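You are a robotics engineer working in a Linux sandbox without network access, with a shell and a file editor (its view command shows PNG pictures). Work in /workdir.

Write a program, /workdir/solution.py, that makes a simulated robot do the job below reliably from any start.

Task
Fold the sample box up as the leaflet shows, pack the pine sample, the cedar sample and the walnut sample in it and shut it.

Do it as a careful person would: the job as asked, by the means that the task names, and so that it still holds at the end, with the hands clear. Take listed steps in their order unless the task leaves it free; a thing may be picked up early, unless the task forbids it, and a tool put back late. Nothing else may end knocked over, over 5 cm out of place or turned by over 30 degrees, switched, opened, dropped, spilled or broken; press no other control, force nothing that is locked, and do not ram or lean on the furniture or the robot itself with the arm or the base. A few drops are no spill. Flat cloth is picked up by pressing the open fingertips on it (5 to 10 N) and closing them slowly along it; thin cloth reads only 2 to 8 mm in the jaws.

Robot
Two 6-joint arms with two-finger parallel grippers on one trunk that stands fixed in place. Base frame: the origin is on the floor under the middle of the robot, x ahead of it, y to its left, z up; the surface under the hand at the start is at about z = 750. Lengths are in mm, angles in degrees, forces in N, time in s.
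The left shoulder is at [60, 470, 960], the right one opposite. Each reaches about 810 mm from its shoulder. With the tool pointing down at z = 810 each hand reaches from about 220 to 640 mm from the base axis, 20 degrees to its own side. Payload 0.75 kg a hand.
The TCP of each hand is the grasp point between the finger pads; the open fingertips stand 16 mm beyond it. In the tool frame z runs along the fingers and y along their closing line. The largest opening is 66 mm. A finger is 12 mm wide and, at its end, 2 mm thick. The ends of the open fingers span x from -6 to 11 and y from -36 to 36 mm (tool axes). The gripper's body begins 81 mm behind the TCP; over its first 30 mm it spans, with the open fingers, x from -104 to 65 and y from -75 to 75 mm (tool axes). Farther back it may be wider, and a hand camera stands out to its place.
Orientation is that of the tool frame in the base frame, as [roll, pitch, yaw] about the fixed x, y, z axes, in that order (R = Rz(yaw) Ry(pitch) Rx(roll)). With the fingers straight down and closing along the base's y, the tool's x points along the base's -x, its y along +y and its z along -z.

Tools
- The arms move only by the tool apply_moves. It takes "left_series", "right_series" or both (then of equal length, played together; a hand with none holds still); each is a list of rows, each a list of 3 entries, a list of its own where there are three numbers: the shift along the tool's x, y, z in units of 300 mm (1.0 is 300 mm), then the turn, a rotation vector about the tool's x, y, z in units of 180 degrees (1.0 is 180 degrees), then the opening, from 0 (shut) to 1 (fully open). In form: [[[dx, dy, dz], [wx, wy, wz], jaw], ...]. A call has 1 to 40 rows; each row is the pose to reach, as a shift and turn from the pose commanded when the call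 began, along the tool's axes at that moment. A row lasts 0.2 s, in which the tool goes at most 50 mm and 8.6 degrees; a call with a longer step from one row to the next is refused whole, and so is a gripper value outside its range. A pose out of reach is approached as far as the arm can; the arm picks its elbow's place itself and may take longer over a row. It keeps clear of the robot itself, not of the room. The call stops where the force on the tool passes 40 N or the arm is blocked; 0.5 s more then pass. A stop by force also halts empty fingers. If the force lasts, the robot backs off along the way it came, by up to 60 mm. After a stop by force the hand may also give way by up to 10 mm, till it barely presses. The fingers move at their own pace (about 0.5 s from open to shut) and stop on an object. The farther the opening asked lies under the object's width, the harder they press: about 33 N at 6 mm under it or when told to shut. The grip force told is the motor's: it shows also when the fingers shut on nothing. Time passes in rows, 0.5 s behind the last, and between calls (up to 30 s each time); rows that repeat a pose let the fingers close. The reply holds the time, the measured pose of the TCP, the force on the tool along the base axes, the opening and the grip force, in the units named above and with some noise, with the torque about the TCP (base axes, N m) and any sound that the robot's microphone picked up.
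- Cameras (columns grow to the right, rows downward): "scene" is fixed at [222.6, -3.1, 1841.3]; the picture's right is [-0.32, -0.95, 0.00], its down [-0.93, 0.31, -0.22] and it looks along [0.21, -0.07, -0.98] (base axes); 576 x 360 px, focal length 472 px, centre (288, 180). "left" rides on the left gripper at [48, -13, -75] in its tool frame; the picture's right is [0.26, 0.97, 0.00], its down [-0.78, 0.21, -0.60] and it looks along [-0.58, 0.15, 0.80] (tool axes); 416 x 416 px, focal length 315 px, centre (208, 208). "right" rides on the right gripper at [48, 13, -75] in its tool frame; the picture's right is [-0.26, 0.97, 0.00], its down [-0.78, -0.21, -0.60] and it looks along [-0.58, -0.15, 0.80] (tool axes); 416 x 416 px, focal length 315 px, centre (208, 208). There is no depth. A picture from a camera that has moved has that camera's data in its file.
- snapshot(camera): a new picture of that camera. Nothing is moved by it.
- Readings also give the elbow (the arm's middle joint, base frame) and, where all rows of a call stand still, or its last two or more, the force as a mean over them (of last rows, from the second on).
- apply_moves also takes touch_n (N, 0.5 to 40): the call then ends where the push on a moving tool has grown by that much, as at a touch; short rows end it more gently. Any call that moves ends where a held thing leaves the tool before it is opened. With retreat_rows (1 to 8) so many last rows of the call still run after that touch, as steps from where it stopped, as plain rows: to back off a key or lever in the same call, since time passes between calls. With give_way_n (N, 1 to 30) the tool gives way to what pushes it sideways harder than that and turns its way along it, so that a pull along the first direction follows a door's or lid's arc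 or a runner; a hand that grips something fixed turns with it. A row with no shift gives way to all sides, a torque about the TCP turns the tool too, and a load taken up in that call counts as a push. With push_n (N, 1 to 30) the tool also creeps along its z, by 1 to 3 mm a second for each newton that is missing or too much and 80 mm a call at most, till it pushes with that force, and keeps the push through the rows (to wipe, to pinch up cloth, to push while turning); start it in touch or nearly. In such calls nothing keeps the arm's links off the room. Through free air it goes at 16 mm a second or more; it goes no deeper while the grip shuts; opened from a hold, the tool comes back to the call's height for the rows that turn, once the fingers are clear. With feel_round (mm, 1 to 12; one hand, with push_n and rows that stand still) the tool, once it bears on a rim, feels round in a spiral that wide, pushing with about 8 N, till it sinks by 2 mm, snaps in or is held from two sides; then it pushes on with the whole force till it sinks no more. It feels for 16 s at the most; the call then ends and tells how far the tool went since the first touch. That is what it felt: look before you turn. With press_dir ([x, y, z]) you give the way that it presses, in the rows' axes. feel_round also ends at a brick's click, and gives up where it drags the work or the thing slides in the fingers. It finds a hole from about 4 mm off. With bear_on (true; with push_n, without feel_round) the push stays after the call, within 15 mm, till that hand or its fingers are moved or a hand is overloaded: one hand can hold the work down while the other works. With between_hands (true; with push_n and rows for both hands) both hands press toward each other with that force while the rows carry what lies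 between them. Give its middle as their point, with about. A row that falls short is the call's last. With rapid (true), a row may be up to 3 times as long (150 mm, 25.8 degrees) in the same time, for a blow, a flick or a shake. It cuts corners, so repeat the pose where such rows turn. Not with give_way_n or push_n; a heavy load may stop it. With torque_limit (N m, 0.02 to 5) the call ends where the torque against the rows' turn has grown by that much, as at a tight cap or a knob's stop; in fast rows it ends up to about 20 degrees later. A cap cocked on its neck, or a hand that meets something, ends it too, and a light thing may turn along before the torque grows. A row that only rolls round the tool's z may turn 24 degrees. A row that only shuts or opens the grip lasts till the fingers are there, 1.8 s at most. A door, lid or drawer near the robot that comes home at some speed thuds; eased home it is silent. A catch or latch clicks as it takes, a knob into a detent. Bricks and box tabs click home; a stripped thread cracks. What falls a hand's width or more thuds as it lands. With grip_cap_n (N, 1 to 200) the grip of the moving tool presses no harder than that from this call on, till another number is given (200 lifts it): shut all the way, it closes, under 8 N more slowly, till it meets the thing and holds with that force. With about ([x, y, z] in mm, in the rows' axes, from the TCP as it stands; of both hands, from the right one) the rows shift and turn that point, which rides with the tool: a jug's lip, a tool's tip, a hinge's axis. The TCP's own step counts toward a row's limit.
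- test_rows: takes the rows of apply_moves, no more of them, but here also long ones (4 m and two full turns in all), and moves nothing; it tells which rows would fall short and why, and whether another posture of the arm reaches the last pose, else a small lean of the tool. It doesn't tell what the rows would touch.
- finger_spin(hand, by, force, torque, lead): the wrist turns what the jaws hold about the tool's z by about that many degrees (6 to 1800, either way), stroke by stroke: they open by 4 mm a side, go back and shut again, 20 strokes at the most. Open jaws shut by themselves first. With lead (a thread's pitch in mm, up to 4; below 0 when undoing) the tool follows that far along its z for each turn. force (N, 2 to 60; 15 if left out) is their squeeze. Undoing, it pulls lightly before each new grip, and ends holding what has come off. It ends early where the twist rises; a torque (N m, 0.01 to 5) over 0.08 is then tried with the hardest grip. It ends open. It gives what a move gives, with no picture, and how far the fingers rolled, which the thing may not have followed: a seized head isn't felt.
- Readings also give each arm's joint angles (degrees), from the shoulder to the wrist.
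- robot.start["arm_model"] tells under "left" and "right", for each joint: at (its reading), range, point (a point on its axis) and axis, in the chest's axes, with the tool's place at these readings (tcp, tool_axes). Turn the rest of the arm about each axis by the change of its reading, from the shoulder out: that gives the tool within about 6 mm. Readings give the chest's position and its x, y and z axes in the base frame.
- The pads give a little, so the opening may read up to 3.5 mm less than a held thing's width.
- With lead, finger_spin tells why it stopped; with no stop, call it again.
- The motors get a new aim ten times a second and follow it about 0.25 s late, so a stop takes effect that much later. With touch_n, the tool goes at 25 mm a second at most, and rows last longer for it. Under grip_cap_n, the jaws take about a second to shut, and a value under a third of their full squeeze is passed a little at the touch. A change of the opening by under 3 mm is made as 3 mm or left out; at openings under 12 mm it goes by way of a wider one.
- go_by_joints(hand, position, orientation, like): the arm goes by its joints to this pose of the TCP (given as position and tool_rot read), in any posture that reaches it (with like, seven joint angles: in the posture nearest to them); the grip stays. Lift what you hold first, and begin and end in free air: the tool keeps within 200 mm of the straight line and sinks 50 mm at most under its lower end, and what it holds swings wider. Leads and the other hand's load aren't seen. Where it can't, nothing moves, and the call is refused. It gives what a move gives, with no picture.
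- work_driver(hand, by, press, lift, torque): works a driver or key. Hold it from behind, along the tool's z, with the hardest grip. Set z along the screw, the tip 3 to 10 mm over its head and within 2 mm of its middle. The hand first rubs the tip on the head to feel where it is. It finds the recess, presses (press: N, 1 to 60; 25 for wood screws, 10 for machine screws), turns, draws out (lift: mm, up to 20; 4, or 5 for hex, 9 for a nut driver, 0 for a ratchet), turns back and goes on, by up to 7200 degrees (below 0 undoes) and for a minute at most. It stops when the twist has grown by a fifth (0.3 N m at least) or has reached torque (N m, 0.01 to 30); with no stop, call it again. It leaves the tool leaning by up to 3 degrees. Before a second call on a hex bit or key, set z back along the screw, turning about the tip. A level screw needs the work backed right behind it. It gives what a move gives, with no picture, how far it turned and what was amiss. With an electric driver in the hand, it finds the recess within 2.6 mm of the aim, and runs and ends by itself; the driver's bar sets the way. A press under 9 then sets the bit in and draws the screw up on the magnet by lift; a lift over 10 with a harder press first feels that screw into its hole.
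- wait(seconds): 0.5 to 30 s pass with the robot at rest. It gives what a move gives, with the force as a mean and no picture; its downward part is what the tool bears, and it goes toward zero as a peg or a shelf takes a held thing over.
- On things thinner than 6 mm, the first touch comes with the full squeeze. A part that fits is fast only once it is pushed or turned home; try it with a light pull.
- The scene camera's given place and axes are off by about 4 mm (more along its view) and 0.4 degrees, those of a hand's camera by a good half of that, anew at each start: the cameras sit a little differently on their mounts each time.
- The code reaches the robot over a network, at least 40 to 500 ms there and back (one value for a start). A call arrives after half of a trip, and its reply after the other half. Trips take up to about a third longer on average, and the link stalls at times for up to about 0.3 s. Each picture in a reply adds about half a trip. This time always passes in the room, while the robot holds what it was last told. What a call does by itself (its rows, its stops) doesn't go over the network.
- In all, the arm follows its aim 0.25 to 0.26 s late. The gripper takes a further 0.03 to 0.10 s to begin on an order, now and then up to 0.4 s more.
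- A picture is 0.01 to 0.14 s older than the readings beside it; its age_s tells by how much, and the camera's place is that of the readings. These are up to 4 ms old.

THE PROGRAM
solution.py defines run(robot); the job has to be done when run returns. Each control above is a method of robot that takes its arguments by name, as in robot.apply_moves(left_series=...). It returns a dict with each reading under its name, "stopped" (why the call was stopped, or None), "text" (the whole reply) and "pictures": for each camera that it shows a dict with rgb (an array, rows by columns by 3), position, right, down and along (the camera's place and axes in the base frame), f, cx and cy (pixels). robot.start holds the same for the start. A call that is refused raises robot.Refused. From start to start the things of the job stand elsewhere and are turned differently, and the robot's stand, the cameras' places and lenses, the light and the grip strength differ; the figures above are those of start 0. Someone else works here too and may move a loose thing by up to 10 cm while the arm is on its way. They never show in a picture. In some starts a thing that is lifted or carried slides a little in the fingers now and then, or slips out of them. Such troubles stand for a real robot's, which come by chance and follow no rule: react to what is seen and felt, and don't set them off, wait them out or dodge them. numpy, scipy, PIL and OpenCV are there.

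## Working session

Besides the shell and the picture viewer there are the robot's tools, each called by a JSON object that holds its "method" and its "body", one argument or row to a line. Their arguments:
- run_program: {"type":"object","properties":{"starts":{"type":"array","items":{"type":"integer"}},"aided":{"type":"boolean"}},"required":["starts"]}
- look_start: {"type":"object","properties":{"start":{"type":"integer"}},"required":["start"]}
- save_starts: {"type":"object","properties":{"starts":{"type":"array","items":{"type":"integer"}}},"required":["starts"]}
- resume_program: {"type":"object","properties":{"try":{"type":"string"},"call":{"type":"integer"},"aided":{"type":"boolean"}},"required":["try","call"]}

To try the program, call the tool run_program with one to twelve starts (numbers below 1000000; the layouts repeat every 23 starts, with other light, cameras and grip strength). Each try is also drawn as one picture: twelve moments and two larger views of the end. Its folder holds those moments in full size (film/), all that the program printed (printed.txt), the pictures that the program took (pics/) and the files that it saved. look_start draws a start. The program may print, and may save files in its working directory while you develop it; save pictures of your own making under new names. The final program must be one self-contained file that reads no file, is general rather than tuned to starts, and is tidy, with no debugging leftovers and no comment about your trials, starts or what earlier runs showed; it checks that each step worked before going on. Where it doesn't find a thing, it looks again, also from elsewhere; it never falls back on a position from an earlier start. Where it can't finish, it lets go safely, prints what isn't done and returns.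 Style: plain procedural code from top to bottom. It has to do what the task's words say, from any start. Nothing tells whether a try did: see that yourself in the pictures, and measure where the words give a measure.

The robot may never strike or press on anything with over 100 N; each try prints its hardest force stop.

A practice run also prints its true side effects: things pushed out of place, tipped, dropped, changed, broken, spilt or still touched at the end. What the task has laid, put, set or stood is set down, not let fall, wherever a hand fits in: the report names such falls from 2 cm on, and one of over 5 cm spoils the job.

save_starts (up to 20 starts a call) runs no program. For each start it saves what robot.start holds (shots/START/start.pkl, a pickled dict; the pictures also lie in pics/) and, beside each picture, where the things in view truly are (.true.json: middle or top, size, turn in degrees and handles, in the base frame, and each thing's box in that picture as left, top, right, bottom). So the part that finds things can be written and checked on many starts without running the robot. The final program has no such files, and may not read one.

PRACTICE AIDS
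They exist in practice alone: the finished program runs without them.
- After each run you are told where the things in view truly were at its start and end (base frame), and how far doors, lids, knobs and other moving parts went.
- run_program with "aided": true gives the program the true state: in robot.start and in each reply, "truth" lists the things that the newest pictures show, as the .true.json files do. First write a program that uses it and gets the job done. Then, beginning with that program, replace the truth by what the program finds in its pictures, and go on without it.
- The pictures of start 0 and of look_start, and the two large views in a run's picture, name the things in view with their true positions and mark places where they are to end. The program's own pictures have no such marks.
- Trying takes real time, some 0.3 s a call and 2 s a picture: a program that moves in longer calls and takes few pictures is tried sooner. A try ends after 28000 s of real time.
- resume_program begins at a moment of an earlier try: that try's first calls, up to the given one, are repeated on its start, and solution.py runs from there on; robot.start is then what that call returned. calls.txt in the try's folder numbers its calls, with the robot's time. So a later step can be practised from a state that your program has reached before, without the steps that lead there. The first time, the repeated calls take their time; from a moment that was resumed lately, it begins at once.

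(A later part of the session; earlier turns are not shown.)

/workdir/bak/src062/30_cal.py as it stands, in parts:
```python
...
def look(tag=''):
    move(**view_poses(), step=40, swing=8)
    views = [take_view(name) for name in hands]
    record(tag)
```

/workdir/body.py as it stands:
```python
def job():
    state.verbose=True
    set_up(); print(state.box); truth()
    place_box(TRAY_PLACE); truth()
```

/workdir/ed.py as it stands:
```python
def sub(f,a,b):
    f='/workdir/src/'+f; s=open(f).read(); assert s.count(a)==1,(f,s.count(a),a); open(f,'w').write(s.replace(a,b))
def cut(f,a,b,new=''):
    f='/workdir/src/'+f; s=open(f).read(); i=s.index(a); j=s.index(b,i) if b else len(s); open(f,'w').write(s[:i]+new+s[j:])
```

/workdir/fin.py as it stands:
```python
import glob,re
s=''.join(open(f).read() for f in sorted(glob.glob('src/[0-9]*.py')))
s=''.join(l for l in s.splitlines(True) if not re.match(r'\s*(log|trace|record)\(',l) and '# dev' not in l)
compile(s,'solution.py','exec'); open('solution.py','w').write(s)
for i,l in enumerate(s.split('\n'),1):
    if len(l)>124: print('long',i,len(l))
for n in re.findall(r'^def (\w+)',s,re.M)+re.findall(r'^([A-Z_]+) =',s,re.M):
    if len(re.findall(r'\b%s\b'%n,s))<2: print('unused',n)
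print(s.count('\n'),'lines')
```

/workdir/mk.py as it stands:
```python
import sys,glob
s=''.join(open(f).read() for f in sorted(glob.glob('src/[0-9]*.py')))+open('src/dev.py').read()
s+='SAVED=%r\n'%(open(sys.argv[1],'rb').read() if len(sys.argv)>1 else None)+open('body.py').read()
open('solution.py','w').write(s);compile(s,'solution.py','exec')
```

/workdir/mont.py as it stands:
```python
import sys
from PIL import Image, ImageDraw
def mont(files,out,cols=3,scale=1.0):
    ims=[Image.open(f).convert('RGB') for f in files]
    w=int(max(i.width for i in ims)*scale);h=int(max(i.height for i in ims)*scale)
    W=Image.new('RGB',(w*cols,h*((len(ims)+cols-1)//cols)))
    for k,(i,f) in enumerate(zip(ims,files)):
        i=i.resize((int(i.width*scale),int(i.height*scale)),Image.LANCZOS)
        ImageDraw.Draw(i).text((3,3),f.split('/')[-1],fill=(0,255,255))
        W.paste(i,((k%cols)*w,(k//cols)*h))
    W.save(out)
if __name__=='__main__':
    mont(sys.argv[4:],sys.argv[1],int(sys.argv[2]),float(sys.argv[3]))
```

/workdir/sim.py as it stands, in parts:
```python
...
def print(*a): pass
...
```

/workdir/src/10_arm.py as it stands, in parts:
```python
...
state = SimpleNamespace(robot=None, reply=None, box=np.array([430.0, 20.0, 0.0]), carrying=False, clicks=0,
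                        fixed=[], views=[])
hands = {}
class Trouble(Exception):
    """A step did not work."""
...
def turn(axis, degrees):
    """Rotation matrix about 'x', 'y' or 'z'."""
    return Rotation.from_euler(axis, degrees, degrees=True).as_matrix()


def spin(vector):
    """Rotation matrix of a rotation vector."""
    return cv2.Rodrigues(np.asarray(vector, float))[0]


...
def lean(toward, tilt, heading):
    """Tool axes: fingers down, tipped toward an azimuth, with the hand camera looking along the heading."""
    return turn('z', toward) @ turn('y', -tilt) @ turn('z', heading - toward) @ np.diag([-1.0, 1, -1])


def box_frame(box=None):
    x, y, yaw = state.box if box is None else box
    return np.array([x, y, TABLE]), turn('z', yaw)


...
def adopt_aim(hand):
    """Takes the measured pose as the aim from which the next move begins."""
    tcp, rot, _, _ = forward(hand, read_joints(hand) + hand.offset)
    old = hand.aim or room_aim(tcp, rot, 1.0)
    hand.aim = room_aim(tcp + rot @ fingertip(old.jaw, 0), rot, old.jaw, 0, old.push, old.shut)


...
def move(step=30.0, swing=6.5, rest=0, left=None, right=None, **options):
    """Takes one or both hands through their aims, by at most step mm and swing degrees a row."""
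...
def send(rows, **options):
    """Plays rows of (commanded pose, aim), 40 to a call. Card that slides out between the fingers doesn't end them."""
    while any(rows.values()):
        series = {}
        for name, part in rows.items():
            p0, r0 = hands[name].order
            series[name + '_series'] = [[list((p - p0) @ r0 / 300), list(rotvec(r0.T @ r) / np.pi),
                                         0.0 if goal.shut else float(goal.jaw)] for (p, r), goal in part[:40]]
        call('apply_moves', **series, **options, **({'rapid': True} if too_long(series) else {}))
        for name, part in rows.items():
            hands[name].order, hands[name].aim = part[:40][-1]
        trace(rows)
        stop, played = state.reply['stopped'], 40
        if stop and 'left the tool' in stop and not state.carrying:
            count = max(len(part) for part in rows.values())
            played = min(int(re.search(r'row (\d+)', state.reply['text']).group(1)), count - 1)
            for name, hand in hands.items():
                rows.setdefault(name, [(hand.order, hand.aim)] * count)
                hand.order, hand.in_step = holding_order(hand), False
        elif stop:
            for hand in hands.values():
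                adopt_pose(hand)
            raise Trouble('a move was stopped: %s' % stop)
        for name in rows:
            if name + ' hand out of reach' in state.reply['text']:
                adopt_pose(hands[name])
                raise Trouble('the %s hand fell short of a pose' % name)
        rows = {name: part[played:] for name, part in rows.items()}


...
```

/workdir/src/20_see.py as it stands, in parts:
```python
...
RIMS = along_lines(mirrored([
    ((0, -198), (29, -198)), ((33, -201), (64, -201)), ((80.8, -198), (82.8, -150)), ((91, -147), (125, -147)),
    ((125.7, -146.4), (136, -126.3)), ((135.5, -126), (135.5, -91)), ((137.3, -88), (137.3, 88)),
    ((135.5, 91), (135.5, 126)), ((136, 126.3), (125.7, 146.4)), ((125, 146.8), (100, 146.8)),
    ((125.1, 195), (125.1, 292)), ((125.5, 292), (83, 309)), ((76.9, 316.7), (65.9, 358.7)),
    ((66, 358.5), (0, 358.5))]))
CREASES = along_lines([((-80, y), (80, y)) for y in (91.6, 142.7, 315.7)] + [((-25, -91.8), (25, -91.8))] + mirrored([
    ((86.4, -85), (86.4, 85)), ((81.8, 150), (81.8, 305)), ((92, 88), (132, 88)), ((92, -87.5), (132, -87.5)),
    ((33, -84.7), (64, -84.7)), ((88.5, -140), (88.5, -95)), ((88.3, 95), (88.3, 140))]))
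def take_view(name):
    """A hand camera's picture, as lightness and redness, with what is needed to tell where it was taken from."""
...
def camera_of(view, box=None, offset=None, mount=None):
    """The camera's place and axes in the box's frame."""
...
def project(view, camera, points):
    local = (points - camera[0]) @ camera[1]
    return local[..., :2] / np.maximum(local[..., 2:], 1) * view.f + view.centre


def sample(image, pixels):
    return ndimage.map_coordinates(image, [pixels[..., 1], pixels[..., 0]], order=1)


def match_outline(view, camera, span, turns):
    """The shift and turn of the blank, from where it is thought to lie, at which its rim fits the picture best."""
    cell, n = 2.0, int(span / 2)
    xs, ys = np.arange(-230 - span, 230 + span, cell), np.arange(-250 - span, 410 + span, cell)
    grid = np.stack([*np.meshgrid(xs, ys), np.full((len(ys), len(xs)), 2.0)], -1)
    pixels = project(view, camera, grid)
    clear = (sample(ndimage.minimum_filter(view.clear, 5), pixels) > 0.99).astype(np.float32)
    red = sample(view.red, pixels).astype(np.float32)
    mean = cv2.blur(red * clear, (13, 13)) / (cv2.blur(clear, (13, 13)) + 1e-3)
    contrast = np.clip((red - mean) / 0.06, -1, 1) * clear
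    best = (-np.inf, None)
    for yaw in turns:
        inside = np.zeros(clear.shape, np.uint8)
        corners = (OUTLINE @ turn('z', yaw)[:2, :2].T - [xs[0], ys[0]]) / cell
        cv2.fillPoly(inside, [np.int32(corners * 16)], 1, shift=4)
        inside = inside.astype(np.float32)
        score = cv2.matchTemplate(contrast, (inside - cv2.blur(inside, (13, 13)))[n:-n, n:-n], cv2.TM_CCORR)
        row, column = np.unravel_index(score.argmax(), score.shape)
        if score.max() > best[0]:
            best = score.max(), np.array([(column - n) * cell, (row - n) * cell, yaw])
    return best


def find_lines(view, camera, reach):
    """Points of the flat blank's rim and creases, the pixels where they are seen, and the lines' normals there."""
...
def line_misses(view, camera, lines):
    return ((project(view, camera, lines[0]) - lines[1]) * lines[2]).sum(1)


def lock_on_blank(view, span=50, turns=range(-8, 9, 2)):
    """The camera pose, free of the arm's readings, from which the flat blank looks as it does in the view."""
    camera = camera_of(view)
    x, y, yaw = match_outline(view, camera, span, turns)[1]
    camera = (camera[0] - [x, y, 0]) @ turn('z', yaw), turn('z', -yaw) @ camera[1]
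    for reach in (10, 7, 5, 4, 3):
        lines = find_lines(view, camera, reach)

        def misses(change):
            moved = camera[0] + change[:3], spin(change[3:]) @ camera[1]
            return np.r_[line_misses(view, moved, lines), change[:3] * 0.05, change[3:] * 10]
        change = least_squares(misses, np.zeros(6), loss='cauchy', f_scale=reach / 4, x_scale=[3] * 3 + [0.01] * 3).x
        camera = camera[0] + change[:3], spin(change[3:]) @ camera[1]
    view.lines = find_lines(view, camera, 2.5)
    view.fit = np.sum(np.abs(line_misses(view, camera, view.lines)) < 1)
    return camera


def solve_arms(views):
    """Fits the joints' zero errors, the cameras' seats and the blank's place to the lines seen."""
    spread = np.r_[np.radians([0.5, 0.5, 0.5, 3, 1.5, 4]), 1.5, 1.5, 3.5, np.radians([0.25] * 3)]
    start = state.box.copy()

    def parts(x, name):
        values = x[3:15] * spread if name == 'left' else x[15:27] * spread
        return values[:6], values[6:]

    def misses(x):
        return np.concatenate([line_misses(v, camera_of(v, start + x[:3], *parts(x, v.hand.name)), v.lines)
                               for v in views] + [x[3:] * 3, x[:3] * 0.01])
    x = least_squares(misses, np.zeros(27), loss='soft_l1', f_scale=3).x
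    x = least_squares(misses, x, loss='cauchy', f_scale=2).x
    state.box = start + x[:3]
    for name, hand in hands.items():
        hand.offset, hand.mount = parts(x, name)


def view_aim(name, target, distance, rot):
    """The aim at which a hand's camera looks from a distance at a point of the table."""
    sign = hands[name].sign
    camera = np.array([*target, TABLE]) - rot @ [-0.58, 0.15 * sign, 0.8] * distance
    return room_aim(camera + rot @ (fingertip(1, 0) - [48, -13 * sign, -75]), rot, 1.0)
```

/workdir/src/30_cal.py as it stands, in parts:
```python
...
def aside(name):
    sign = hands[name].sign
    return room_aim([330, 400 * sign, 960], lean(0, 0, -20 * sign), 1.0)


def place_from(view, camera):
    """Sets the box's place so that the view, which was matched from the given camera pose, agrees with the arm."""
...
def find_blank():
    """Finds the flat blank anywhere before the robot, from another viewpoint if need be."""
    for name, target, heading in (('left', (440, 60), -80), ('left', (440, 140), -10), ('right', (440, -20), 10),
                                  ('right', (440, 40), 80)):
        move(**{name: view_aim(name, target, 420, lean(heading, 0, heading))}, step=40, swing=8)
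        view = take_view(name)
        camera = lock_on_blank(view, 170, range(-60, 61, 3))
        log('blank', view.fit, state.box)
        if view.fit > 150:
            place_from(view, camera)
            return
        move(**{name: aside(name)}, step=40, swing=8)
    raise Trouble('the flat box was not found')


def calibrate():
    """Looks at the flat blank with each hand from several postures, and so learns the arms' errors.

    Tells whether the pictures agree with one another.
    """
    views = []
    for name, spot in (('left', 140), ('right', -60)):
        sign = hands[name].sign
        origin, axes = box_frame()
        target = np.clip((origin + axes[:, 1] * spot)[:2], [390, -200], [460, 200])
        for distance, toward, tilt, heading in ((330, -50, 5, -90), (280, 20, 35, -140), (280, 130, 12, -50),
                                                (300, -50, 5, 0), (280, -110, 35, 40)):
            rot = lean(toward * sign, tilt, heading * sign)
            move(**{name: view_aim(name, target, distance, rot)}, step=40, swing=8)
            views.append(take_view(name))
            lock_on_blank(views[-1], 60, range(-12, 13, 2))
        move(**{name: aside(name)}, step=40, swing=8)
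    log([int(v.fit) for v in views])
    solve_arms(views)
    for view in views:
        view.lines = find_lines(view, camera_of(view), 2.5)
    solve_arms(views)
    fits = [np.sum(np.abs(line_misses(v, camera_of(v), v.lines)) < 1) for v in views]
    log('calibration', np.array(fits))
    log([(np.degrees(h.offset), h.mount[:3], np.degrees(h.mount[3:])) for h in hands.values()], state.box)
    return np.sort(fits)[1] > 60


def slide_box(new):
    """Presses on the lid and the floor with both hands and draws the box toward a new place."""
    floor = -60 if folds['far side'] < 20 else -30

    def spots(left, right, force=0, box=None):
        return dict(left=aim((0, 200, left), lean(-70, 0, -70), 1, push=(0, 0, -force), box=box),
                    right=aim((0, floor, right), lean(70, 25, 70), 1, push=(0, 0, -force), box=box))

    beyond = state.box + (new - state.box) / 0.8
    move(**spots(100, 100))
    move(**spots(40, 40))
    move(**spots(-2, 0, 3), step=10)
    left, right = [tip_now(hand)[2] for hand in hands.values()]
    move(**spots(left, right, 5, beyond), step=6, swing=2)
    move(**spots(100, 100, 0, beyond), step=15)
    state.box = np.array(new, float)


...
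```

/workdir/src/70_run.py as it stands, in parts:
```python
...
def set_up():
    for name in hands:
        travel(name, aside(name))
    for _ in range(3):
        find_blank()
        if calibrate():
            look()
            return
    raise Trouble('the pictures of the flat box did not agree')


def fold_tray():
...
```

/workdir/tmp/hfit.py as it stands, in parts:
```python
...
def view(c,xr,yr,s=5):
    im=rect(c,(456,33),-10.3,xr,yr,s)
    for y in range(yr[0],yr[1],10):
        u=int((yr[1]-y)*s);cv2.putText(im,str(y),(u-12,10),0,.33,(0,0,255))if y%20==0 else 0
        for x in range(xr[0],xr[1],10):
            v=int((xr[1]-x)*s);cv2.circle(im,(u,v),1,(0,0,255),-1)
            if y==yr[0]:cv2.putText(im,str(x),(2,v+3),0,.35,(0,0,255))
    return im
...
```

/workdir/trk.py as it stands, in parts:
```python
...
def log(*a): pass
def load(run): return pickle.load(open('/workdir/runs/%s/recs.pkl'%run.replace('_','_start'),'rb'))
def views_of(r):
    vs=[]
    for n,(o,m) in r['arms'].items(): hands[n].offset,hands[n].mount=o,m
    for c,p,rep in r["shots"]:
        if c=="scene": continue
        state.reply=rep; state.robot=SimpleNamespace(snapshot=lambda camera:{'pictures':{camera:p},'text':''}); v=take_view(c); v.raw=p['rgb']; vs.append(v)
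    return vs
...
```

```bash
cd /workdir && python3 - <<'E'
from ed import *
cut('20_see.py','def lock_on_blank(','def solve_arms','''def share_matched(view, camera):
    """The share of the blank's rim and creases, as far as they are in view, that meets the lines seen."""
    pixels = project(view, camera, np.r_[RIMS[0], CREASES[0]])
    shown = np.sum(sample(ndimage.minimum_filter(view.clear, 7), pixels) > 0.9)
    return np.sum(np.abs(line_misses(view, camera, view.lines)) < 1) / max(shown, 200)


def fit_camera(view, camera):
    """Draws a camera pose that is nearly right to the flat blank's lines."""
    for reach in (10, 7, 5, 4, 3):
        lines = find_lines(view, camera, reach)

        def misses(change):
            moved = camera[0] + change[:3], spin(change[3:]) @ camera[1]
            return np.r_[line_misses(view, moved, lines), change[:3] * 0.05, change[3:] * 10]
        change = least_squares(misses, np.zeros(6), loss='cauchy', f_scale=reach / 4, x_scale=[3] * 3 + [0.01] * 3).x
        camera = camera[0] + change[:3], spin(change[3:]) @ camera[1]
    return camera


def lock_on_blank(view, span, turns):
    """The camera pose, free of the arm's readings, from which the flat blank looks as it does in the view, or None.

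    The hand may lean by some degrees more or less than it reads, so one lean after another is tried.
    """
    place, axes = camera_of(view)
    for tilt in sorted(itertools.product(range(-9, 10, 3), repeat=2), key=np.linalg.norm)[:37]:
        camera = place, spin(np.radians([*tilt, 0])) @ axes
        x, y, yaw = match_outline(view, camera, span, turns)[1]
        camera = fit_camera(view, ((place - [x, y, 0]) @ turn('z', yaw), turn('z', -yaw) @ camera[1]))
        view.lines = find_lines(view, camera, 2.5)
        view.tries = tilt  # dev
        if share_matched(view, camera) > 0.74:
            return camera
    return None


''')
E
cat > tmp/c3.py <<'E'
exec(open('trk.py').read())
import sys
S=pickle.load(open('tmp/cal_set.pkl','rb')); rng=np.random.default_rng(int(sys.argv[1])); T=pickle.load(open('tmp/cal_true.pkl','rb'))
P=np.r_[RIMS[0],CREASES[0]]
def shown(v,cam): return sample(ndimage.minimum_filter(v.clear,7),project(v,cam,P))>.9
ts=[]
for st,(s,r) in S.items():
    if st=='401': continue
    vs=views_of(r)[:11]; box=r['est'][0]
    for i,v in enumerate(vs):
        if i not in eval(sys.argv[2]): continue
        state.box=box.copy(); v.hand.offset,v.hand.mount=r['arms'][v.hand.name]
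        true=T[st,i]; m=shown(v,true)
        d=np.radians([.5,.5,.5,3,1.5,4])*rng.normal(size=6)*1.3; v.hand.offset=v.hand.offset+d
        t=time.time(); cam=lock_on_blank(v,170,range(-60,61,3)) if i==0 else lock_on_blank(v,60,range(-12,13,2)); t=time.time()-t; ts.append(t)
        if cam is None: print(st,i,'none',np.degrees(d),round(t,1)); continue
        e=np.linalg.norm(project(v,cam,P[m])-project(v,true,P[m]),axis=1).mean()
        if e>2: print(st,i,round(e),round(share_matched(v,cam),2),v.tries,round(t,2))
print(len(ts),np.mean(ts),np.max(ts))
E
(python3 tmp/c3.py 0 "(0,1,2,3,4)" > tmp/o1 & python3 tmp/c3.py 1 "(0,5,6,7,8,9,10)" > tmp/o2; wait); cat tmp/o1 tmp/o2
```

```text
85 0.2380932331085205 2.930241584777832
119 0.25335041815493287 3.536334753036499
```

```bash
cd /workdir && python3 - <<'E'
from ed import *
sub('30_cal.py',"""        log('blank', view.fit, state.box)
        if view.fit > 150:
""","""        log('blank', view.tries, state.box)
        if camera:
""")
cut('30_cal.py','''    Tells whether the pictures agree''','def slide_box','''    Tells whether the pictures agree with one another; the last one shows that the blank has stayed in its place.
    """
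    postures = (330, -50, 5, -90), (280, 20, 35, -140), (280, 130, 12, -50), (300, -50, 5, 0), (280, -110, 35, 40)
    views = []
    for name, spot, count in (('left', 140, 5), ('right', -60, 5), ('left', 140, 1)):
        sign = hands[name].sign
        origin, axes = box_frame()
        target = np.clip((origin + axes[:, 1] * spot)[:2], [390, -200], [460, 200])
        for distance, toward, tilt, heading in postures[:count]:
            rot = lean(toward * sign, tilt, heading * sign)
            move(**{name: view_aim(name, target, distance, rot)}, step=40, swing=8)
            view = take_view(name)
            if lock_on_blank(view, 60, range(-12, 13, 2)):
                views.append(view)
            log('lock', view.tries, len(views))
        move(**{name: aside(name)}, step=40, swing=8)
    if len(views) < 10:
        return False
    solve_arms(views)
    for view in views:
        view.lines = find_lines(view, camera_of(view), 2.5)
    solve_arms(views)
    log('calibration', [round(share_matched(view, camera_of(view)), 2) for view in views])
    log([(np.degrees(h.offset), h.mount[:3], np.degrees(h.mount[3:])) for h in hands.values()], state.box)
    return all(share_matched(view, camera_of(view)) > 0.6 for view in views)


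''')
sub('70_run.py',"""            look()
            return
    raise Trouble('the pictures of""","""            look()
            return
        for hand in hands.values():
            hand.offset, hand.mount = np.zeros(6), np.zeros(6)
            adopt_aim(hand)
    raise Trouble('the pictures of""")
E
cat > tmp/c4.py <<'E'
exec(open('trk.py').read())
import sys
S=pickle.load(open('tmp/cal_set.pkl','rb'))
for st,(s,r) in S.items():
    vs=views_of(r)[:11]; state.box=np.array([430.,20,0])
    for h in hands.values(): h.offset=np.zeros(6); h.mount=np.zeros(6)
    v=vs[0]; place_from(v,lock_on_blank(v,170,range(-60,61,3))); b0=state.box.copy()
    views=[v for v in vs[1:] if lock_on_blank(v,60,range(-12,13,2))]
    solve_arms(views)
    for v in views: v.lines=find_lines(v,camera_of(v),2.5)
    solve_arms(views)
    print(st,len(views),sum(v.tries!=(0,0) for v in vs),'%.2f'%min(share_matched(v,camera_of(v)) for v in views),b0-r['box'],state.box-r['box'],[np.degrees(h.offset[3:]) for h in hands.values()])
E
python3 tmp/c4.py
```

```text
100 10 1 0.76 [9.9 0.6 1.2] [1.9 2.7 0.3] [array([ 0.8,  0.6, -2.6]), array([ 3.4, -1.5, -0.3])]
101 10 3 0.87 [  1.1 -10.8   1. ] [-0.8  0.8  0. ] [array([-1.7,  0.7,  0.1]), array([-4.8, -0.8, -3. ])]
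102 10 3 0.93 [  5.8 -24.5   2.2] [-4.6  1.9 -0.6] [array([-2.9,  2. , -0.4]), array([-0.2,  1.4,  1.2])]
103 10 0 0.81 [14.4 12.3  1.8] [ 3.5 -2.4 -0.1] [array([ 2.2, -0.2, -3.4]), array([-2.5, -0.2,  0.8])]
104 10 4 0.81 [ 7.9 -3.5  2.7] [6.5 3.6 0.6] [array([-1.5, -0.4, -1.6]), array([ 6.5, -1.4, -0.1])]
105 10 0 0.90 [-2.6 -2.1  1.7] [-1.  -1.4 -0.8] [array([-1.7, -1. , -1.1]), array([ 0.8,  1.1, -3.3])]
200 10 0 0.77 [ 12.6 -25.5   3.4] [-5.7  1.7  0.2] [array([-3.1,  2.7, -1.3]), array([-0.8,  0.4, -3.7])]
202 10 3 0.90 [ 3.6  2.8 -2.7] [-4.5 -1.3 -0.3] [array([2.6, 1.4, 0.3]), array([3.3, 3. , 0.9])]
201 10 2 0.83 [ 5.6 11.4 -1.9] [ 2.5 -1.7 -0.2] [array([ 3.4,  0. , -0.9]), array([ 2.4,  0.7, -2.3])]
203 10 2 0.93 [-0.2 14.7 -2.2] [ 1.2 -2.5 -0.5] [array([ 2.5, -0.6,  0.2]), array([3.3, 1.5, 0.3])]
204 10 1 0.87 [ -5.5 -19.1  -2.5] [-6.3  1.8 -0.1] [array([-0.8,  1.8,  3. ]), array([1.2, 1.2, 1.8])]
300 10 0 0.85 [-21.7 -12.4  -5.8] [ 1.1  0.7 -0.4] [array([0. , 0.3, 5.3]), array([ 4.4,  1.3, -0.3])]
303 10 1 0.79 [ -5.4 -12.4  -1.5] [-4.6  3.  -0.6] [array([-1.3,  1.2,  1.6]), array([ 2.8,  0.6, -0.4])]
304 10 1 0.88 [ -2.3 -12.5   1.9] [-0.   0.8 -0.6] [array([-2.7, -0. , -0.8]), array([ 1.4, -0.4, -0.9])]
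305 10 0 0.84 [11.1  5.6  0.9] [-0.6  0.1 -0.1] [array([ 1.4,  0.7, -2. ]), array([-1.1, -1. ,  2.2])]
306 10 0 0.88 [ 5.6 -1.2 -0.2] [-4.2 -1.8 -0.2] [array([ 0.9,  0.6, -0.4]), array([-2. ,  3.3, -1. ])]
307 10 0 0.81 [12.7  2.8  1.5] [1.8 4.9 0.3] [array([ 0.8,  0.5, -2.4]), array([ 3.2, -1.4,  0.1])]
401 10 3 0.80 [  6.3 -24.6   2.6] [-4.5  4.3 -0.6] [array([-2.9,  1.8, -0.6]), array([-0.2,  1.2,  1.7])]
```

```bash
cd /workdir && python3 - <<'E'
from ed import *
cut('20_see.py',"    place, axes = camera_of(view)\n    for tilt","def solve_arms",'''    place, axes = camera_of(view)
    best, found = 0.6, None
    for tilt in sorted(itertools.product(range(-9, 10, 3), repeat=2), key=np.linalg.norm)[:37]:
        leant = spin(np.radians([*tilt, 0])) @ axes
        x, y, yaw = match_outline(view, (place, leant), span, turns)
        camera = fit_camera(view, ((place - [x, y, 0]) @ turn('z', yaw), turn('z', -yaw) @ leant))
        lines = find_lines(view, camera, 2.5)
        view.tries = tilt  # dev
        share = share_matched(view, camera, lines)
        if share > best:
            best, found, view.lines = share, camera, lines
        if share > 0.76:
            break
    return found


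''')
sub('20_see.py','def share_matched(view, camera):','def share_matched(view, camera, lines):')
sub('20_see.py','line_misses(view, camera, view.lines)) < 1) / max','line_misses(view, camera, lines)) < 1) / max')
sub('20_see.py','''(row - n) * cell, yaw])
    return best''','''(row - n) * cell, yaw])
    return best[1]''')
sub('30_cal.py',"[round(share_matched(view, camera_of(view)), 2)","[round(share_matched(view, camera_of(view), view.lines), 2)")
sub('30_cal.py',"share_matched(view, camera_of(view)) > 0.6","share_matched(view, camera_of(view), view.lines) > 0.52")
sub('30_cal.py',"len(views) < 10","len(views) < 9")
E
sed -i 's/share_matched(v,camera_of(v))/share_matched(v,camera_of(v),v.lines)/' tmp/c4.py; sed -i 's/share_matched(v,cam)/share_matched(v,cam,v.lines)/' tmp/c3.py
(python3 tmp/c4.py | cut -c1-60 > tmp/o1 & python3 tmp/c3.py 2 "range(11)" > tmp/o2; wait); cat tmp/o1 tmp/o2;  printf 'def job():\n    run_all(state.robot)\n' > body.py; python3 mk.py
```

```text
100 10 1 0.76 [9.9 0.6 1.2] [1.9 2.7 0.3] [array([ 0.8,  0.6
101 10 3 0.87 [  1.1 -10.8   1. ] [-0.8  0.8  0. ] [array([-
102 10 3 0.93 [  5.8 -24.5   2.2] [-4.6  1.9 -0.6] [array([-
103 10 0 0.81 [14.4 12.3  1.8] [ 3.5 -2.4 -0.1] [array([ 2.2
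104 10 4 0.81 [ 7.9 -3.5  2.7] [6.5 3.6 0.6] [array([-1.5, -
105 10 0 0.90 [-2.6 -2.1  1.7] [-1.  -1.4 -0.8] [array([-1.7
200 10 0 0.77 [ 12.6 -25.5   3.4] [-5.7  1.7  0.2] [array([-
202 10 3 0.90 [ 3.6  2.8 -2.7] [-4.5 -1.3 -0.3] [array([2.6,
201 10 2 0.83 [ 5.6 11.4 -1.9] [ 2.5 -1.7 -0.2] [array([ 3.4
203 10 2 0.93 [-0.2 14.7 -2.2] [ 1.2 -2.5 -0.5] [array([ 2.5
204 10 1 0.87 [ -5.5 -19.1  -2.5] [-6.3  1.8 -0.1] [array([-
300 10 0 0.85 [-21.7 -12.4  -5.8] [ 1.1  0.7 -0.4] [array([0
303 10 1 0.79 [ -5.4 -12.4  -1.5] [-4.6  3.  -0.6] [array([-
304 10 1 0.88 [ -2.3 -12.5   1.9] [-0.   0.8 -0.6] [array([-
305 10 0 0.84 [11.1  5.6  0.9] [-0.6  0.1 -0.1] [array([ 1.4
306 10 0 0.88 [ 5.6 -1.2 -0.2] [-4.2 -1.8 -0.2] [array([ 0.9
307 10 0 0.81 [12.7  2.8  1.5] [1.8 4.9 0.3] [array([ 0.8,  
401 10 3 0.80 [  6.3 -24.6   2.6] [-4.5  4.3 -0.6] [array([-
187 0.26771023821703255 1.715419054031372
```

```bash
cd /workdir && cp -r src bak/src087 && python3 fin.py
```

```text
unused run
1638 lines
```

{"method": "run_program", "body": {
  "starts": [424,404,405,406,407,408]
}}

```text
start 424: the program ran to its end; ended at 868 s after 441 calls; force stops 0; side effects: none; picture: runs/087_start424/film.png
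truly, at the start (base frame, mm): sample box middle [415.0, 32.0, 751.0], turned 1.0 degrees; pine sample middle [345.0, -292.0, 763.0], turned -109.0 degrees; sample box inside top [415.0, 33.0, 753.0], turned 1.0 degrees; cedar sample middle [449.0, -342.0, 763.0], turned -102.0 degrees; walnut sample middle [571.0, -330.0, 763.0], turned -74.0 degrees; sample box left side middle [303.0, 30.0, 751.0], turned to 0.0 degrees (shut 90.0, open 0.0); sample box front wall middle [417.0, -86.0, 751.0], turned to -0.0 degrees (shut 90.0, open 0.0); sample box wall top middle [417.0, -114.0, 751.0], turned to -0.0 degrees (shut 90.0, open 0.0); sample box inner wall middle [418.0, -143.0, 751.0], turned to 0.0 degrees (shut 90.0, open 0.0); sample box left back ear middle [302.0, 147.0, 751.0], turned to 0.0 degrees (shut 90.0, open 0.0); sample box back wall middle [414.0, 149.0, 751.0], turned to -0.0 degrees (shut 90.0, open 0.0); sample box right side middle [528.0, 33.0, 751.0], turned to 0.0 degrees (shut 90.0, open 0.0); sample box right front ear middle [529.0, -84.0, 751.0], turned to -0.0 degrees (shut 90.0, open 0.0); sample box right back ear middle [526.0, 150.0, 751.0], turned to 0.0 degrees (shut 90.0, open 0.0); sample box left lid wing middle [310.0, 263.0, 751.0], turned to 0.0 degrees (shut 90.0, open 0.0); sample box lid middle [412.0, 261.0, 751.0], turned to 0.0 degrees (shut 90.0, open 0.0)
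truly, at the end (base frame, mm): sample box wall top middle [399.0, -46.0, 803.0], turned to 89.2 degrees (shut 90.0, open 0.0); sample box lid flap middle [399.0, -38.0, 785.0], turned to 86.8 degrees (shut 90.0, open 0.0); sample box front wall middle [399.0, -50.0, 777.0], turned to 89.5 degrees (shut 90.0, open 0.0); sample box lid middle [400.0, 49.0, 804.0], turned to 91.5 degrees (shut 90.0, open 0.0); sample box right lid wing middle [482.0, 45.0, 784.0], turned to 88.0 degrees (shut 90.0, open 0.0); sample box left lid wing middle [317.0, 46.0, 784.0], turned to 88.0 degrees (shut 90.0, open 0.0); sample box right side middle [486.0, 42.0, 777.0], turned to 90.1 degrees (shut 90.0, open 0.0); sample box left side middle [313.0, 43.0, 777.0], turned to 90.1 degrees (shut 90.0, open 0.0); sample box back wall middle [400.0, 135.0, 777.0], turned to 87.4 degrees (shut 90.0, open 0.0); leaflet middle [748.0, 55.0, 883.0], turned -91.0 degrees
truly, parts that move: sample box left side turns from 90 (shut) to 0 (open) degrees: 0 at the start, 0 to 161 on the way, 90.1 at the end; sample box front wall turns from 90 (shut) to 0 (open) degrees: -0 at the start, -0.1 to 90.9 on the way, 89.5 at the end; sample box wall top turns from 90 (shut) to 0 (open) degrees: -0 at the start, -0 to 97.2 on the way, 89.2 at the end; sample box inner wall turns from 90 (shut) to 0 (open) degrees: 0 at the start, 0 to 111.2 on the way, 91.3 at the end; sample box left back ear turns from 90 (shut) to 0 (open) degrees: 0 at the start, -78.7 to 160 on the way, 89.5 at the end; sample box back wall turns from 90 (shut) to 0 (open) degrees: -0 at the start, -0.5 to 90.5 on the way, 87.4 at the end; sample box right side turns from 90 (shut) to 0 (open) degrees: 0 at the start, 0 to 161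 on the way, 90.1 at the end; sample box right front ear turns from 90 (shut) to 0 (open) degrees: -0 at the start, -78.7 to 159.3 on the way, 89.6 at the end
packing the pine sample: the pine sample is not where it should be
The box is folded, packed and shut.

start 404: the program ran to its end; ended at 882 s after 446 calls; force stops 0; side effects: none; picture: runs/087_start404/film.png
truly, at the start (base frame, mm): sample box middle [407.0, 33.0, 751.0], turned 17.0 degrees; pine sample middle [355.0, -329.0, 763.0], turned -91.0 degrees; sample box inside top [407.0, 35.0, 753.0], turned 17.0 degrees; cedar sample middle [463.0, -239.0, 763.0], turned -94.0 degrees; walnut sample middle [566.0, -263.0, 763.0], turned -99.0 degrees; sample box left back ear middle [266.0, 113.0, 751.0], turned to 0.0 degrees (shut 90.0, open 0.0); sample box left side middle [300.0, 1.0, 751.0], turned to 0.0 degrees (shut 90.0, open 0.0); sample box back wall middle [374.0, 146.0, 751.0], turned to -0.0 degrees (shut 90.0, open 0.0); sample box left lid wing middle [243.0, 227.0, 751.0], turned to 0.0 degrees (shut 90.0, open 0.0); sample box left front ear middle [334.0, -112.0, 751.0], turned to -0.0 degrees (shut 90.0, open 0.0); sample box inner wall middle [458.0, -134.0, 751.0], turned to -0.0 degrees (shut 90.0, open 0.0); sample box lid middle [341.0, 253.0, 751.0], turned to 0.0 degrees (shut 90.0, open 0.0); sample box front wall middle [441.0, -79.0, 751.0], turned to -0.0 degrees (shut 90.0, open 0.0); sample box wall top middle [450.0, -107.0, 751.0], turned to -0.0 degrees (shut 90.0, open 0.0); sample box right back ear middle [481.0, 177.0, 751.0], turned to 0.0 degrees (shut 90.0, open 0.0); sample box right side middle [515.0, 66.0, 751.0], turned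 to 0.0 degrees (shut 90.0, open 0.0)
truly, at the end (base frame, mm): sample box wall top middle [400.0, -42.0, 803.0], turned to 87.5 degrees (shut 90.0, open 0.0); sample box lid flap middle [400.0, -34.0, 784.0], turned to 86.5 degrees (shut 90.0, open 0.0); sample box front wall middle [400.0, -45.0, 777.0], turned to 89.5 degrees (shut 90.0, open 0.0); sample box inner wall middle [400.0, -38.0, 778.0], turned to 93.0 degrees (shut 90.0, open 0.0); sample box lid middle [398.0, 54.0, 804.0], turned to 91.9 degrees (shut 90.0, open 0.0); sample box right lid wing middle [481.0, 51.0, 784.0], turned to 88.8 degrees (shut 90.0, open 0.0); sample box left lid wing middle [316.0, 49.0, 784.0], turned to 88.0 degrees (shut 90.0, open 0.0); sample box right side middle [485.0, 48.0, 777.0], turned to 90.1 degrees (shut 90.0, open 0.0); sample box left side middle [312.0, 46.0, 777.0], turned to 90.1 degrees (shut 90.0, open 0.0); sample box back wall middle [397.0, 140.0, 777.0], turned to 87.4 degrees (shut 90.0, open 0.0); leaflet middle [743.0, -36.0, 883.0], turned -87.0 degrees
truly, parts that move: sample box left back ear turns from 90 (shut) to 0 (open) degrees: 0 at the start, -78.9 to 157 on the way, 89.5 at the end; sample box left side turns from 90 (shut) to 0 (open) degrees: 0 at the start, 0 to 161.3 on the way, 90.1 at the end; sample box back wall turns from 90 (shut) to 0 (open) degrees: -0 at the start, -0.5 to 90.6 on the way, 87.4 at the end; sample box left lid wing turns from 90 (shut) to 0 (open) degrees: 0 at the start, 0 to 149.8 on the way, 88 at the end; sample box left front ear turns from 90 (shut) to 0 (open) degrees: -0 at the start, -78.9 to 154.4 on the way, 89.6 at the end; sample box inner wall turns from 90 (shut) to 0 (open) degrees: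 -0 at the start, -0 to 115 on the way, 93 at the end; sample box lid turns from 90 (shut) to 0 (open) degrees: 0 at the start, -1.1 to 91.9 on the way, 91.9 at the end; sample box front wall turns from 90 (shut) to 0 (open) degrees: -0 at the start, -0.1 to 91.1 on the way, 89.5 at the end
packing the pine sample: the pine sample is not where it should be
The box is folded, packed and shut.

start 405: the program ran to its end; ended at 838 s after 446 calls; force stops 0; side effects: none; picture: runs/087_start405/film.png
truly, at the start (base frame, mm): sample box middle [453.0, 42.0, 751.0], turned 19.0 degrees; pine sample middle [371.0, -297.0, 763.0], turned -70.0 degrees; sample box inside top [452.0, 44.0, 753.0], turned 19.0 degrees; cedar sample middle [467.0, -294.0, 763.0], turned -62.0 degrees; walnut sample middle [588.0, -279.0, 763.0], turned -114.0 degrees; sample box left side middle [346.0, 6.0, 751.0], turned to 0.0 degrees (shut 90.0, open 0.0); sample box left back ear middle [309.0, 117.0, 751.0], turned to 0.0 degrees (shut 90.0, open 0.0); sample box back wall middle [415.0, 153.0, 751.0], turned to -0.0 degrees (shut 90.0, open 0.0); sample box left front ear middle [384.0, -105.0, 751.0], turned to -0.0 degrees (shut 90.0, open 0.0); sample box front wall middle [490.0, -69.0, 751.0], turned to -0.0 degrees (shut 90.0, open 0.0); sample box left lid wing middle [281.0, 230.0, 751.0], turned to 0.0 degrees (shut 90.0, open 0.0); sample box wall top middle [499.0, -96.0, 751.0], turned to -0.0 degrees (shut 90.0, open 0.0); sample box right side middle [559.0, 78.0, 751.0], turned to 0.0 degrees (shut 90.0, open 0.0); sample box lid middle [379.0, 259.0, 751.0], turned to 0.0 degrees (shut 90.0, open 0.0); sample box right back ear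 middle [521.0, 189.0, 751.0], turned to 0.0 degrees (shut 90.0, open 0.0); sample box inner wall middle [509.0, -123.0, 751.0], turned to 0.0 degrees (shut 90.0, open 0.0)
truly, at the end (base frame, mm): sample box wall top middle [397.0, -43.0, 803.0], turned to 87.4 degrees (shut 90.0, open 0.0); sample box front wall middle [397.0, -47.0, 777.0], turned to 89.5 degrees (shut 90.0, open 0.0); sample box inner wall middle [397.0, -40.0, 778.0], turned to 93.0 degrees (shut 90.0, open 0.0); sample box lid flap middle [397.0, -36.0, 777.0], turned to 84.4 degrees (shut 90.0, open 0.0); sample box lid middle [398.0, 52.0, 800.0], turned to 94.0 degrees (shut 90.0, open 0.0); sample box right side middle [484.0, 44.0, 777.0], turned to 90.3 degrees (shut 90.0, open 0.0); sample box left lid wing middle [315.0, 50.0, 780.0], turned to 88.1 degrees (shut 90.0, open 0.0); sample box left side middle [312.0, 46.0, 777.0], turned to 90.4 degrees (shut 90.0, open 0.0); sample box back wall middle [399.0, 138.0, 777.0], turned to 87.6 degrees (shut 90.0, open 0.0)
truly, parts that move: sample box left side turns from 90 (shut) to 0 (open) degrees: 0 at the start, 0 to 160.6 on the way, 90.4 at the end; sample box left back ear turns from 90 (shut) to 0 (open) degrees: 0 at the start, -77.3 to 156.7 on the way, 89.5 at the end; sample box back wall turns from 90 (shut) to 0 (open) degrees: -0 at the start, -0.8 to 90.5 on the way, 87.6 at the end; sample box left front ear turns from 90 (shut) to 0 (open) degrees: -0 at the start, -77.3 to 151.3 on the way, 89.6 at the end; sample box front wall turns from 90 (shut) to 0 (open) degrees: -0 at the start, -0 to 90.8 on the way, 89.5 at the end; sample box left lid wing turns from 90 (shut) to 0 (open) degrees: 0 at the start,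 0 to 150.2 on the way, 88.1 at the end; sample box wall top turns from 90 (shut) to 0 (open) degrees: -0 at the start, -0 to 98.1 on the way, 87.4 at the end; sample box right side turns from 90 (shut) to 0 (open) degrees: 0 at the start, 0 to 160.9 on the way, 90.3 at the end
The box is folded, packed and shut.

start 406: the program ran to its end; ended at 881 s after 406 calls; force stops 0; side effects: none; picture: runs/087_start406/film.png
truly, at the start (base frame, mm): sample box middle [405.0, 35.0, 751.0], turned 2.0 degrees; pine sample middle [362.0, -259.0, 763.0], turned -61.0 degrees; sample box inside top [405.0, 37.0, 753.0], turned 2.0 degrees; cedar sample middle [508.0, -316.0, 763.0], turned -121.0 degrees; walnut sample middle [589.0, -198.0, 763.0], turned -86.0 degrees; sample box left side middle [293.0, 32.0, 751.0], turned to 0.0 degrees (shut 90.0, open 0.0); sample box back wall middle [402.0, 152.0, 751.0], turned to -0.0 degrees (shut 90.0, open 0.0); sample box left back ear middle [290.0, 149.0, 751.0], turned to 0.0 degrees (shut 90.0, open 0.0); sample box front wall middle [408.0, -82.0, 751.0], turned to -0.0 degrees (shut 90.0, open 0.0); sample box left front ear middle [296.0, -86.0, 751.0], turned to -0.0 degrees (shut 90.0, open 0.0); sample box right side middle [517.0, 38.0, 751.0], turned to 0.0 degrees (shut 90.0, open 0.0); sample box right back ear middle [514.0, 154.0, 751.0], turned to 0.0 degrees (shut 90.0, open 0.0); sample box wall top middle [409.0, -111.0, 751.0], turned to -0.0 degrees (shut 90.0, open 0.0); sample box lid middle [399.0, 264.0, 751.0], turned to 0.0 degrees (shut 90.0, open 0.0); sample box left lid wing middle [297.0, 265.0, 751.0], turned to 0.0 degrees (shut 90.0, open 0.0); sample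 box inner wall middle [409.0, -140.0, 751.0], turned to 0.0 degrees (shut 90.0, open 0.0)
truly, at the end (base frame, mm): sample box wall top middle [396.0, -46.0, 803.0], turned to 89.3 degrees (shut 90.0, open 0.0); sample box front wall middle [396.0, -50.0, 777.0], turned to 89.5 degrees (shut 90.0, open 0.0); sample box lid flap middle [396.0, -39.0, 781.0], turned to 85.8 degrees (shut 90.0, open 0.0); sample box inner wall middle [396.0, -43.0, 777.0], turned to 91.2 degrees (shut 90.0, open 0.0); sample box lid middle [397.0, 49.0, 802.0], turned to 92.6 degrees (shut 90.0, open 0.0); sample box left lid wing middle [314.0, 47.0, 782.0], turned to 88.0 degrees (shut 90.0, open 0.0); sample box right side middle [483.0, 41.0, 777.0], turned to 90.1 degrees (shut 90.0, open 0.0); sample box left side middle [310.0, 43.0, 777.0], turned to 90.2 degrees (shut 90.0, open 0.0); sample box back wall middle [398.0, 135.0, 777.0], turned to 87.5 degrees (shut 90.0, open 0.0); leaflet middle [754.0, -60.0, 883.0], turned -88.0 degrees
truly, parts that move: sample box left side turns from 90 (shut) to 0 (open) degrees: 0 at the start, 0 to 160.9 on the way, 90.2 at the end; sample box back wall turns from 90 (shut) to 0 (open) degrees: -0 at the start, -0.2 to 90.6 on the way, 87.5 at the end; sample box left back ear turns from 90 (shut) to 0 (open) degrees: 0 at the start, -78.5 to 155.5 on the way, 89.5 at the end; sample box front wall turns from 90 (shut) to 0 (open) degrees: -0 at the start, -0.1 to 90.8 on the way, 89.5 at the end; sample box left front ear turns from 90 (shut) to 0 (open) degrees: -0 at the start, -78.6 to 153.7 on the way, 89.6 at the end; sample box right side turns from 90 (shut) to 0 (open) degrees: 0 at the start, 0 to 160.9 on the way,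 90.1 at the end; sample box right back ear turns from 90 (shut) to 0 (open) degrees: 0 at the start, -78.4 to 159 on the way, 89.5 at the end; sample box wall top turns from 90 (shut) to 0 (open) degrees: -0 at the start, -0 to 97.3 on the way, 89.3 at the end
The box is folded, packed and shut.

start 407: the program ran to its end; ended at 780 s after 441 calls; force stops 0; side effects: none; picture: runs/087_start407/film.png
truly, at the start (base frame, mm): sample box middle [441.0, 10.0, 751.0], turned -11.0 degrees; pine sample middle [329.0, -266.0, 763.0], turned -115.0 degrees; sample box inside top [442.0, 11.0, 753.0], turned -11.0 degrees; cedar sample middle [418.0, -266.0, 763.0], turned -74.0 degrees; walnut sample middle [557.0, -262.0, 763.0], turned -75.0 degrees; sample box left side middle [331.0, 31.0, 751.0], turned to 0.0 degrees (shut 90.0, open 0.0); sample box left back ear middle [354.0, 146.0, 752.0], turned to 0.0 degrees (shut 90.0, open 0.0); sample box left front ear middle [309.0, -84.0, 751.0], turned to 0.0 degrees (shut 90.0, open 0.0); sample box back wall middle [464.0, 125.0, 751.0], turned to -0.0 degrees (shut 90.0, open 0.0); sample box front wall middle [419.0, -105.0, 751.0], turned to 0.0 degrees (shut 90.0, open 0.0); sample box inner wall middle [408.0, -162.0, 752.0], turned to 0.0 degrees (shut 90.0, open 0.0); sample box wall top middle [413.0, -134.0, 752.0], turned to 0.0 degrees (shut 90.0, open 0.0); sample box right side middle [552.0, -12.0, 751.0], turned to 0.0 degrees (shut 90.0, open 0.0); sample box left lid wing middle [386.0, 258.0, 751.0], turned to 0.0 degrees (shut 90.0, open 0.0); sample box right back ear middle [574.0, 103.0, 752.0], turned to 0.0 degrees (shut 90.0, open 0.0); sample box lid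 middle [486.0, 235.0, 751.0], turned to 0.0 degrees (shut 90.0, open 0.0)
truly, at the end (base frame, mm): sample box middle [403.0, 37.0, 751.0], turned -1.0 degrees; pine sample middle [452.0, 37.0, 766.0], turned -90.0 degrees; sample box inside top [403.0, 38.0, 753.0], turned -1.0 degrees; cedar sample middle [406.0, 55.0, 792.0], turned -90.0 degrees; walnut sample middle [405.0, 44.0, 766.0], turned -91.0 degrees; sample box left front ear middle [344.0, -51.0, 778.0], turned to 89.6 degrees (shut 90.0, open 0.0); sample box left side middle [316.0, 38.0, 777.0], turned to 89.0 degrees (shut 90.0, open 0.0); sample box wall top middle [402.0, -52.0, 803.0], turned to 87.5 degrees (shut 90.0, open 0.0); sample box inner wall middle [402.0, -48.0, 778.0], turned to 91.6 degrees (shut 90.0, open 0.0); sample box front wall middle [402.0, -55.0, 777.0], turned to 89.4 degrees (shut 90.0, open 0.0); sample box left back ear middle [346.0, 124.0, 777.0], turned to 92.7 degrees (shut 90.0, open 0.0); sample box lid flap middle [407.0, 343.0, 842.0], turned to 59.6 degrees (shut 90.0, open 0.0); sample box left lid wing middle [323.0, 256.0, 809.0], turned to 88.6 degrees (shut 90.0, open 0.0); sample box right side middle [489.0, 35.0, 777.0], turned to 89.9 degrees (shut 90.0, open 0.0); sample box back wall middle [404.0, 154.0, 755.0], turned to 7.2 degrees (shut 90.0, open 0.0); sample box right back ear middle [462.0, 123.0, 777.0], turned to 91.7 degrees (shut 90.0, open 0.0)
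truly, parts that move: sample box left side turns from 90 (shut) to 0 (open) degrees: 0 at the start, 0 to 161.3 on the way, 89 at the end; sample box left back ear turns from 90 (shut) to 0 (open) degrees: 0 at the start, -78.9 to 158.2 on the way, 92.7 at the end; sample box left front ear turns from 90 (shut) to 0 (open) degrees: 0 at the start, -78.9 to 153.2 on the way, 89.6 at the end; sample box back wall turns from 90 (shut) to 0 (open) degrees: -0 at the start, -0.6 to 41.2 on the way, 7.2 at the end; sample box front wall turns from 90 (shut) to 0 (open) degrees: 0 at the start, -0.1 to 90.9 on the way, 89.4 at the end; sample box inner wall turns from 90 (shut) to 0 (open) degrees: 0 at the start, 0 to 112.3 on the way, 91.6 at the end; sample box wall top turns from 90 (shut) to 0 (open) degrees: 0 at the start, 0 to 96.7 on the way, 87.5 at the end; sample box right side turns from 90 (shut) to 0 (open) degrees: 0 at the start, 0 to 160.9 on the way, 89.9 at the end
Stopped, as the walnut sample was not found. Not done: packing the samples, shutting the box.

start 408: the program ran to its end; ended at 893 s after 431 calls; force stops 0; side effects: none; picture: runs/087_start408/film.png
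truly, at the start (base frame, mm): sample box middle [470.0, 45.0, 751.0], turned -9.0 degrees; pine sample middle [400.0, -302.0, 763.0], turned -76.0 degrees; sample box inside top [470.0, 47.0, 753.0], turned -9.0 degrees; cedar sample middle [474.0, -278.0, 763.0], turned -87.0 degrees; walnut sample middle [539.0, -311.0, 763.0], turned -81.0 degrees; sample box left side middle [359.0, 63.0, 751.0], turned to 0.0 degrees (shut 90.0, open 0.0); sample box left front ear middle [341.0, -53.0, 751.0], turned to -0.0 degrees (shut 90.0, open 0.0); sample box inner wall middle [442.0, -127.0, 751.0], turned to 0.0 degrees (shut 90.0, open 0.0); sample box left back ear middle [378.0, 178.0, 751.0], turned to 0.0 degrees (shut 90.0, open 0.0); sample box wall top middle [447.0, -99.0, 751.0], turned to -0.0 degrees (shut 90.0, open 0.0); sample box right front ear middle [562.0, -89.0, 751.0], turned to -0.0 degrees (shut 90.0, open 0.0); sample box front wall middle [451.0, -71.0, 751.0], turned to -0.0 degrees (shut 90.0, open 0.0); sample box back wall middle [489.0, 161.0, 751.0], turned to -0.0 degrees (shut 90.0, open 0.0); sample box left lid wing middle [407.0, 291.0, 751.0], turned to 0.0 degrees (shut 90.0, open 0.0); sample box right side middle [581.0, 27.0, 751.0], turned to 0.0 degrees (shut 90.0, open 0.0)
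truly, at the end (base frame, mm): sample box wall top middle [398.0, -45.0, 803.0], turned to 89.9 degrees (shut 90.0, open 0.0); sample box lid flap middle [398.0, -37.0, 786.0], turned to 87.2 degrees (shut 90.0, open 0.0); sample box front wall middle [398.0, -48.0, 777.0], turned to 89.5 degrees (shut 90.0, open 0.0); sample box lid middle [399.0, 51.0, 805.0], turned to 91.1 degrees (shut 90.0, open 0.0); sample box right lid wing middle [481.0, 46.0, 785.0], turned to 88.0 degrees (shut 90.0, open 0.0); sample box left lid wing middle [316.0, 47.0, 785.0], turned to 88.0 degrees (shut 90.0, open 0.0); sample box right side middle [485.0, 43.0, 777.0], turned to 90.0 degrees (shut 90.0, open 0.0); sample box left side middle [312.0, 44.0, 777.0], turned to 90.0 degrees (shut 90.0, open 0.0); sample box back wall middle [399.0, 136.0, 777.0], turned to 87.4 degrees (shut 90.0, open 0.0); leaflet middle [760.0, 6.0, 883.0], turned -85.0 degrees
truly, parts that move: sample box left side turns from 90 (shut) to 0 (open) degrees: 0 at the start, 0 to 161.1 on the way, 90 at the end; sample box left front ear turns from 90 (shut) to 0 (open) degrees: -0 at the start, -78.9 to 151.3 on the way, 89.6 at the end; sample box inner wall turns from 90 (shut) to 0 (open) degrees: 0 at the start, 0 to 110.2 on the way, 90.6 at the end; sample box left back ear turns from 90 (shut) to 0 (open) degrees: 0 at the start, -78.9 to 156.6 on the way, 89.4 at the end; sample box wall top turns from 90 (shut) to 0 (open) degrees: -0 at the start, -0 to 97.1 on the way, 89.9 at the end; sample box right front ear turns from 90 (shut) to 0 (open) degrees: -0 at the start, -78.9 to 161.7 on the way, 89.6 at the end; sample box front wall turns from 90 (shut) to 0 (open) degrees: -0 at the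 start, -0.1 to 91 on the way, 89.5 at the end; sample box back wall turns from 90 (shut) to 0 (open) degrees: -0 at the start, -0.4 to 90.6 on the way, 87.4 at the end
packing the cedar sample: the cedar sample is not where it should be
The box is folded, packed and shut.
```

```bash
cd /workdir && P=runs/087_start407/pics; ls $P/*right.png | tail -28 | tr '\n' ' '; python3 mont.py tmp/a.png 5 0.72 $(ls $P/*right.png | tail -25 | head -20); tail -100 runs/087_start407/calls.txt | cut -c1-80 | grep -v "apply_moves$" | tr '\n' ';' | cut -c1-900
```

```text
runs/087_start407/pics/388_right.png runs/087_start407/pics/390_right.png runs/087_start407/pics/398_right.png runs/087_start407/pics/401_right.png runs/087_start407/pics/403_right.png runs/087_start407/pics/407_right.png runs/087_start407/pics/412_right.png runs/087_start407/pics/414_right.png runs/087_start407/pics/422_right.png runs/087_start407/pics/424_right.png runs/087_start407/pics/426_right.png runs/087_start407/pics/432_right.png runs/087_start407/pics/437_right.png runs/087_start407/pics/439_right.png runs/087_start407/pics/451_right.png runs/087_start407/pics/454_right.png runs/087_start407/pics/461_right.png runs/087_start407/pics/463_right.png runs/087_start407/pics/472_right.png runs/087_start407/pics/474_right.png runs/087_start407/pics/476_right.png runs/087_start407/pics/478_right.png runs/087_start407/pics/480_right.png runs/087_start407/pics/482_right.png runs/087_start407/pics/484_right.png runs/087_start407/pics/486_right.png runs/087_start407/pics/488_right.png runs/087_start407/pics/490_right.png 342 653.8 s snapshot;344 658.1 s snapshot;351 666.8 s snapshot;352 666.9 s snapshot;354 671.1 s snapshot;356 672.1 s snapshot;360 677.9 s snapshot;365 683.2 s snapshot;367 687.3 s snapshot;374 696.1 s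 snapshot;375 696.2 s snapshot;377 700.5 s snapshot;379 701.5 s snapshot;384 714.8 s snapshot;389 720.3 s snapshot;391 725.0 s snapshot;402 737.2 s snapshot;403 737.3 s snapshot;406 742.8 s snapshot;412 749.2 s snapshot;414 750.9 s snapshot;422 760.9 s snapshot;423 761.0 s snapshot;425 764.8 s snapshot;427 766.1 s snapshot;429 768.3 s snapshot;431 770.0 s snapshot;433 771.7 s snapshot;435 773.3 s snapshot;437 775.6 s snapshot;439 777.9 s snapshot;441 780.0 s snapshot;
```

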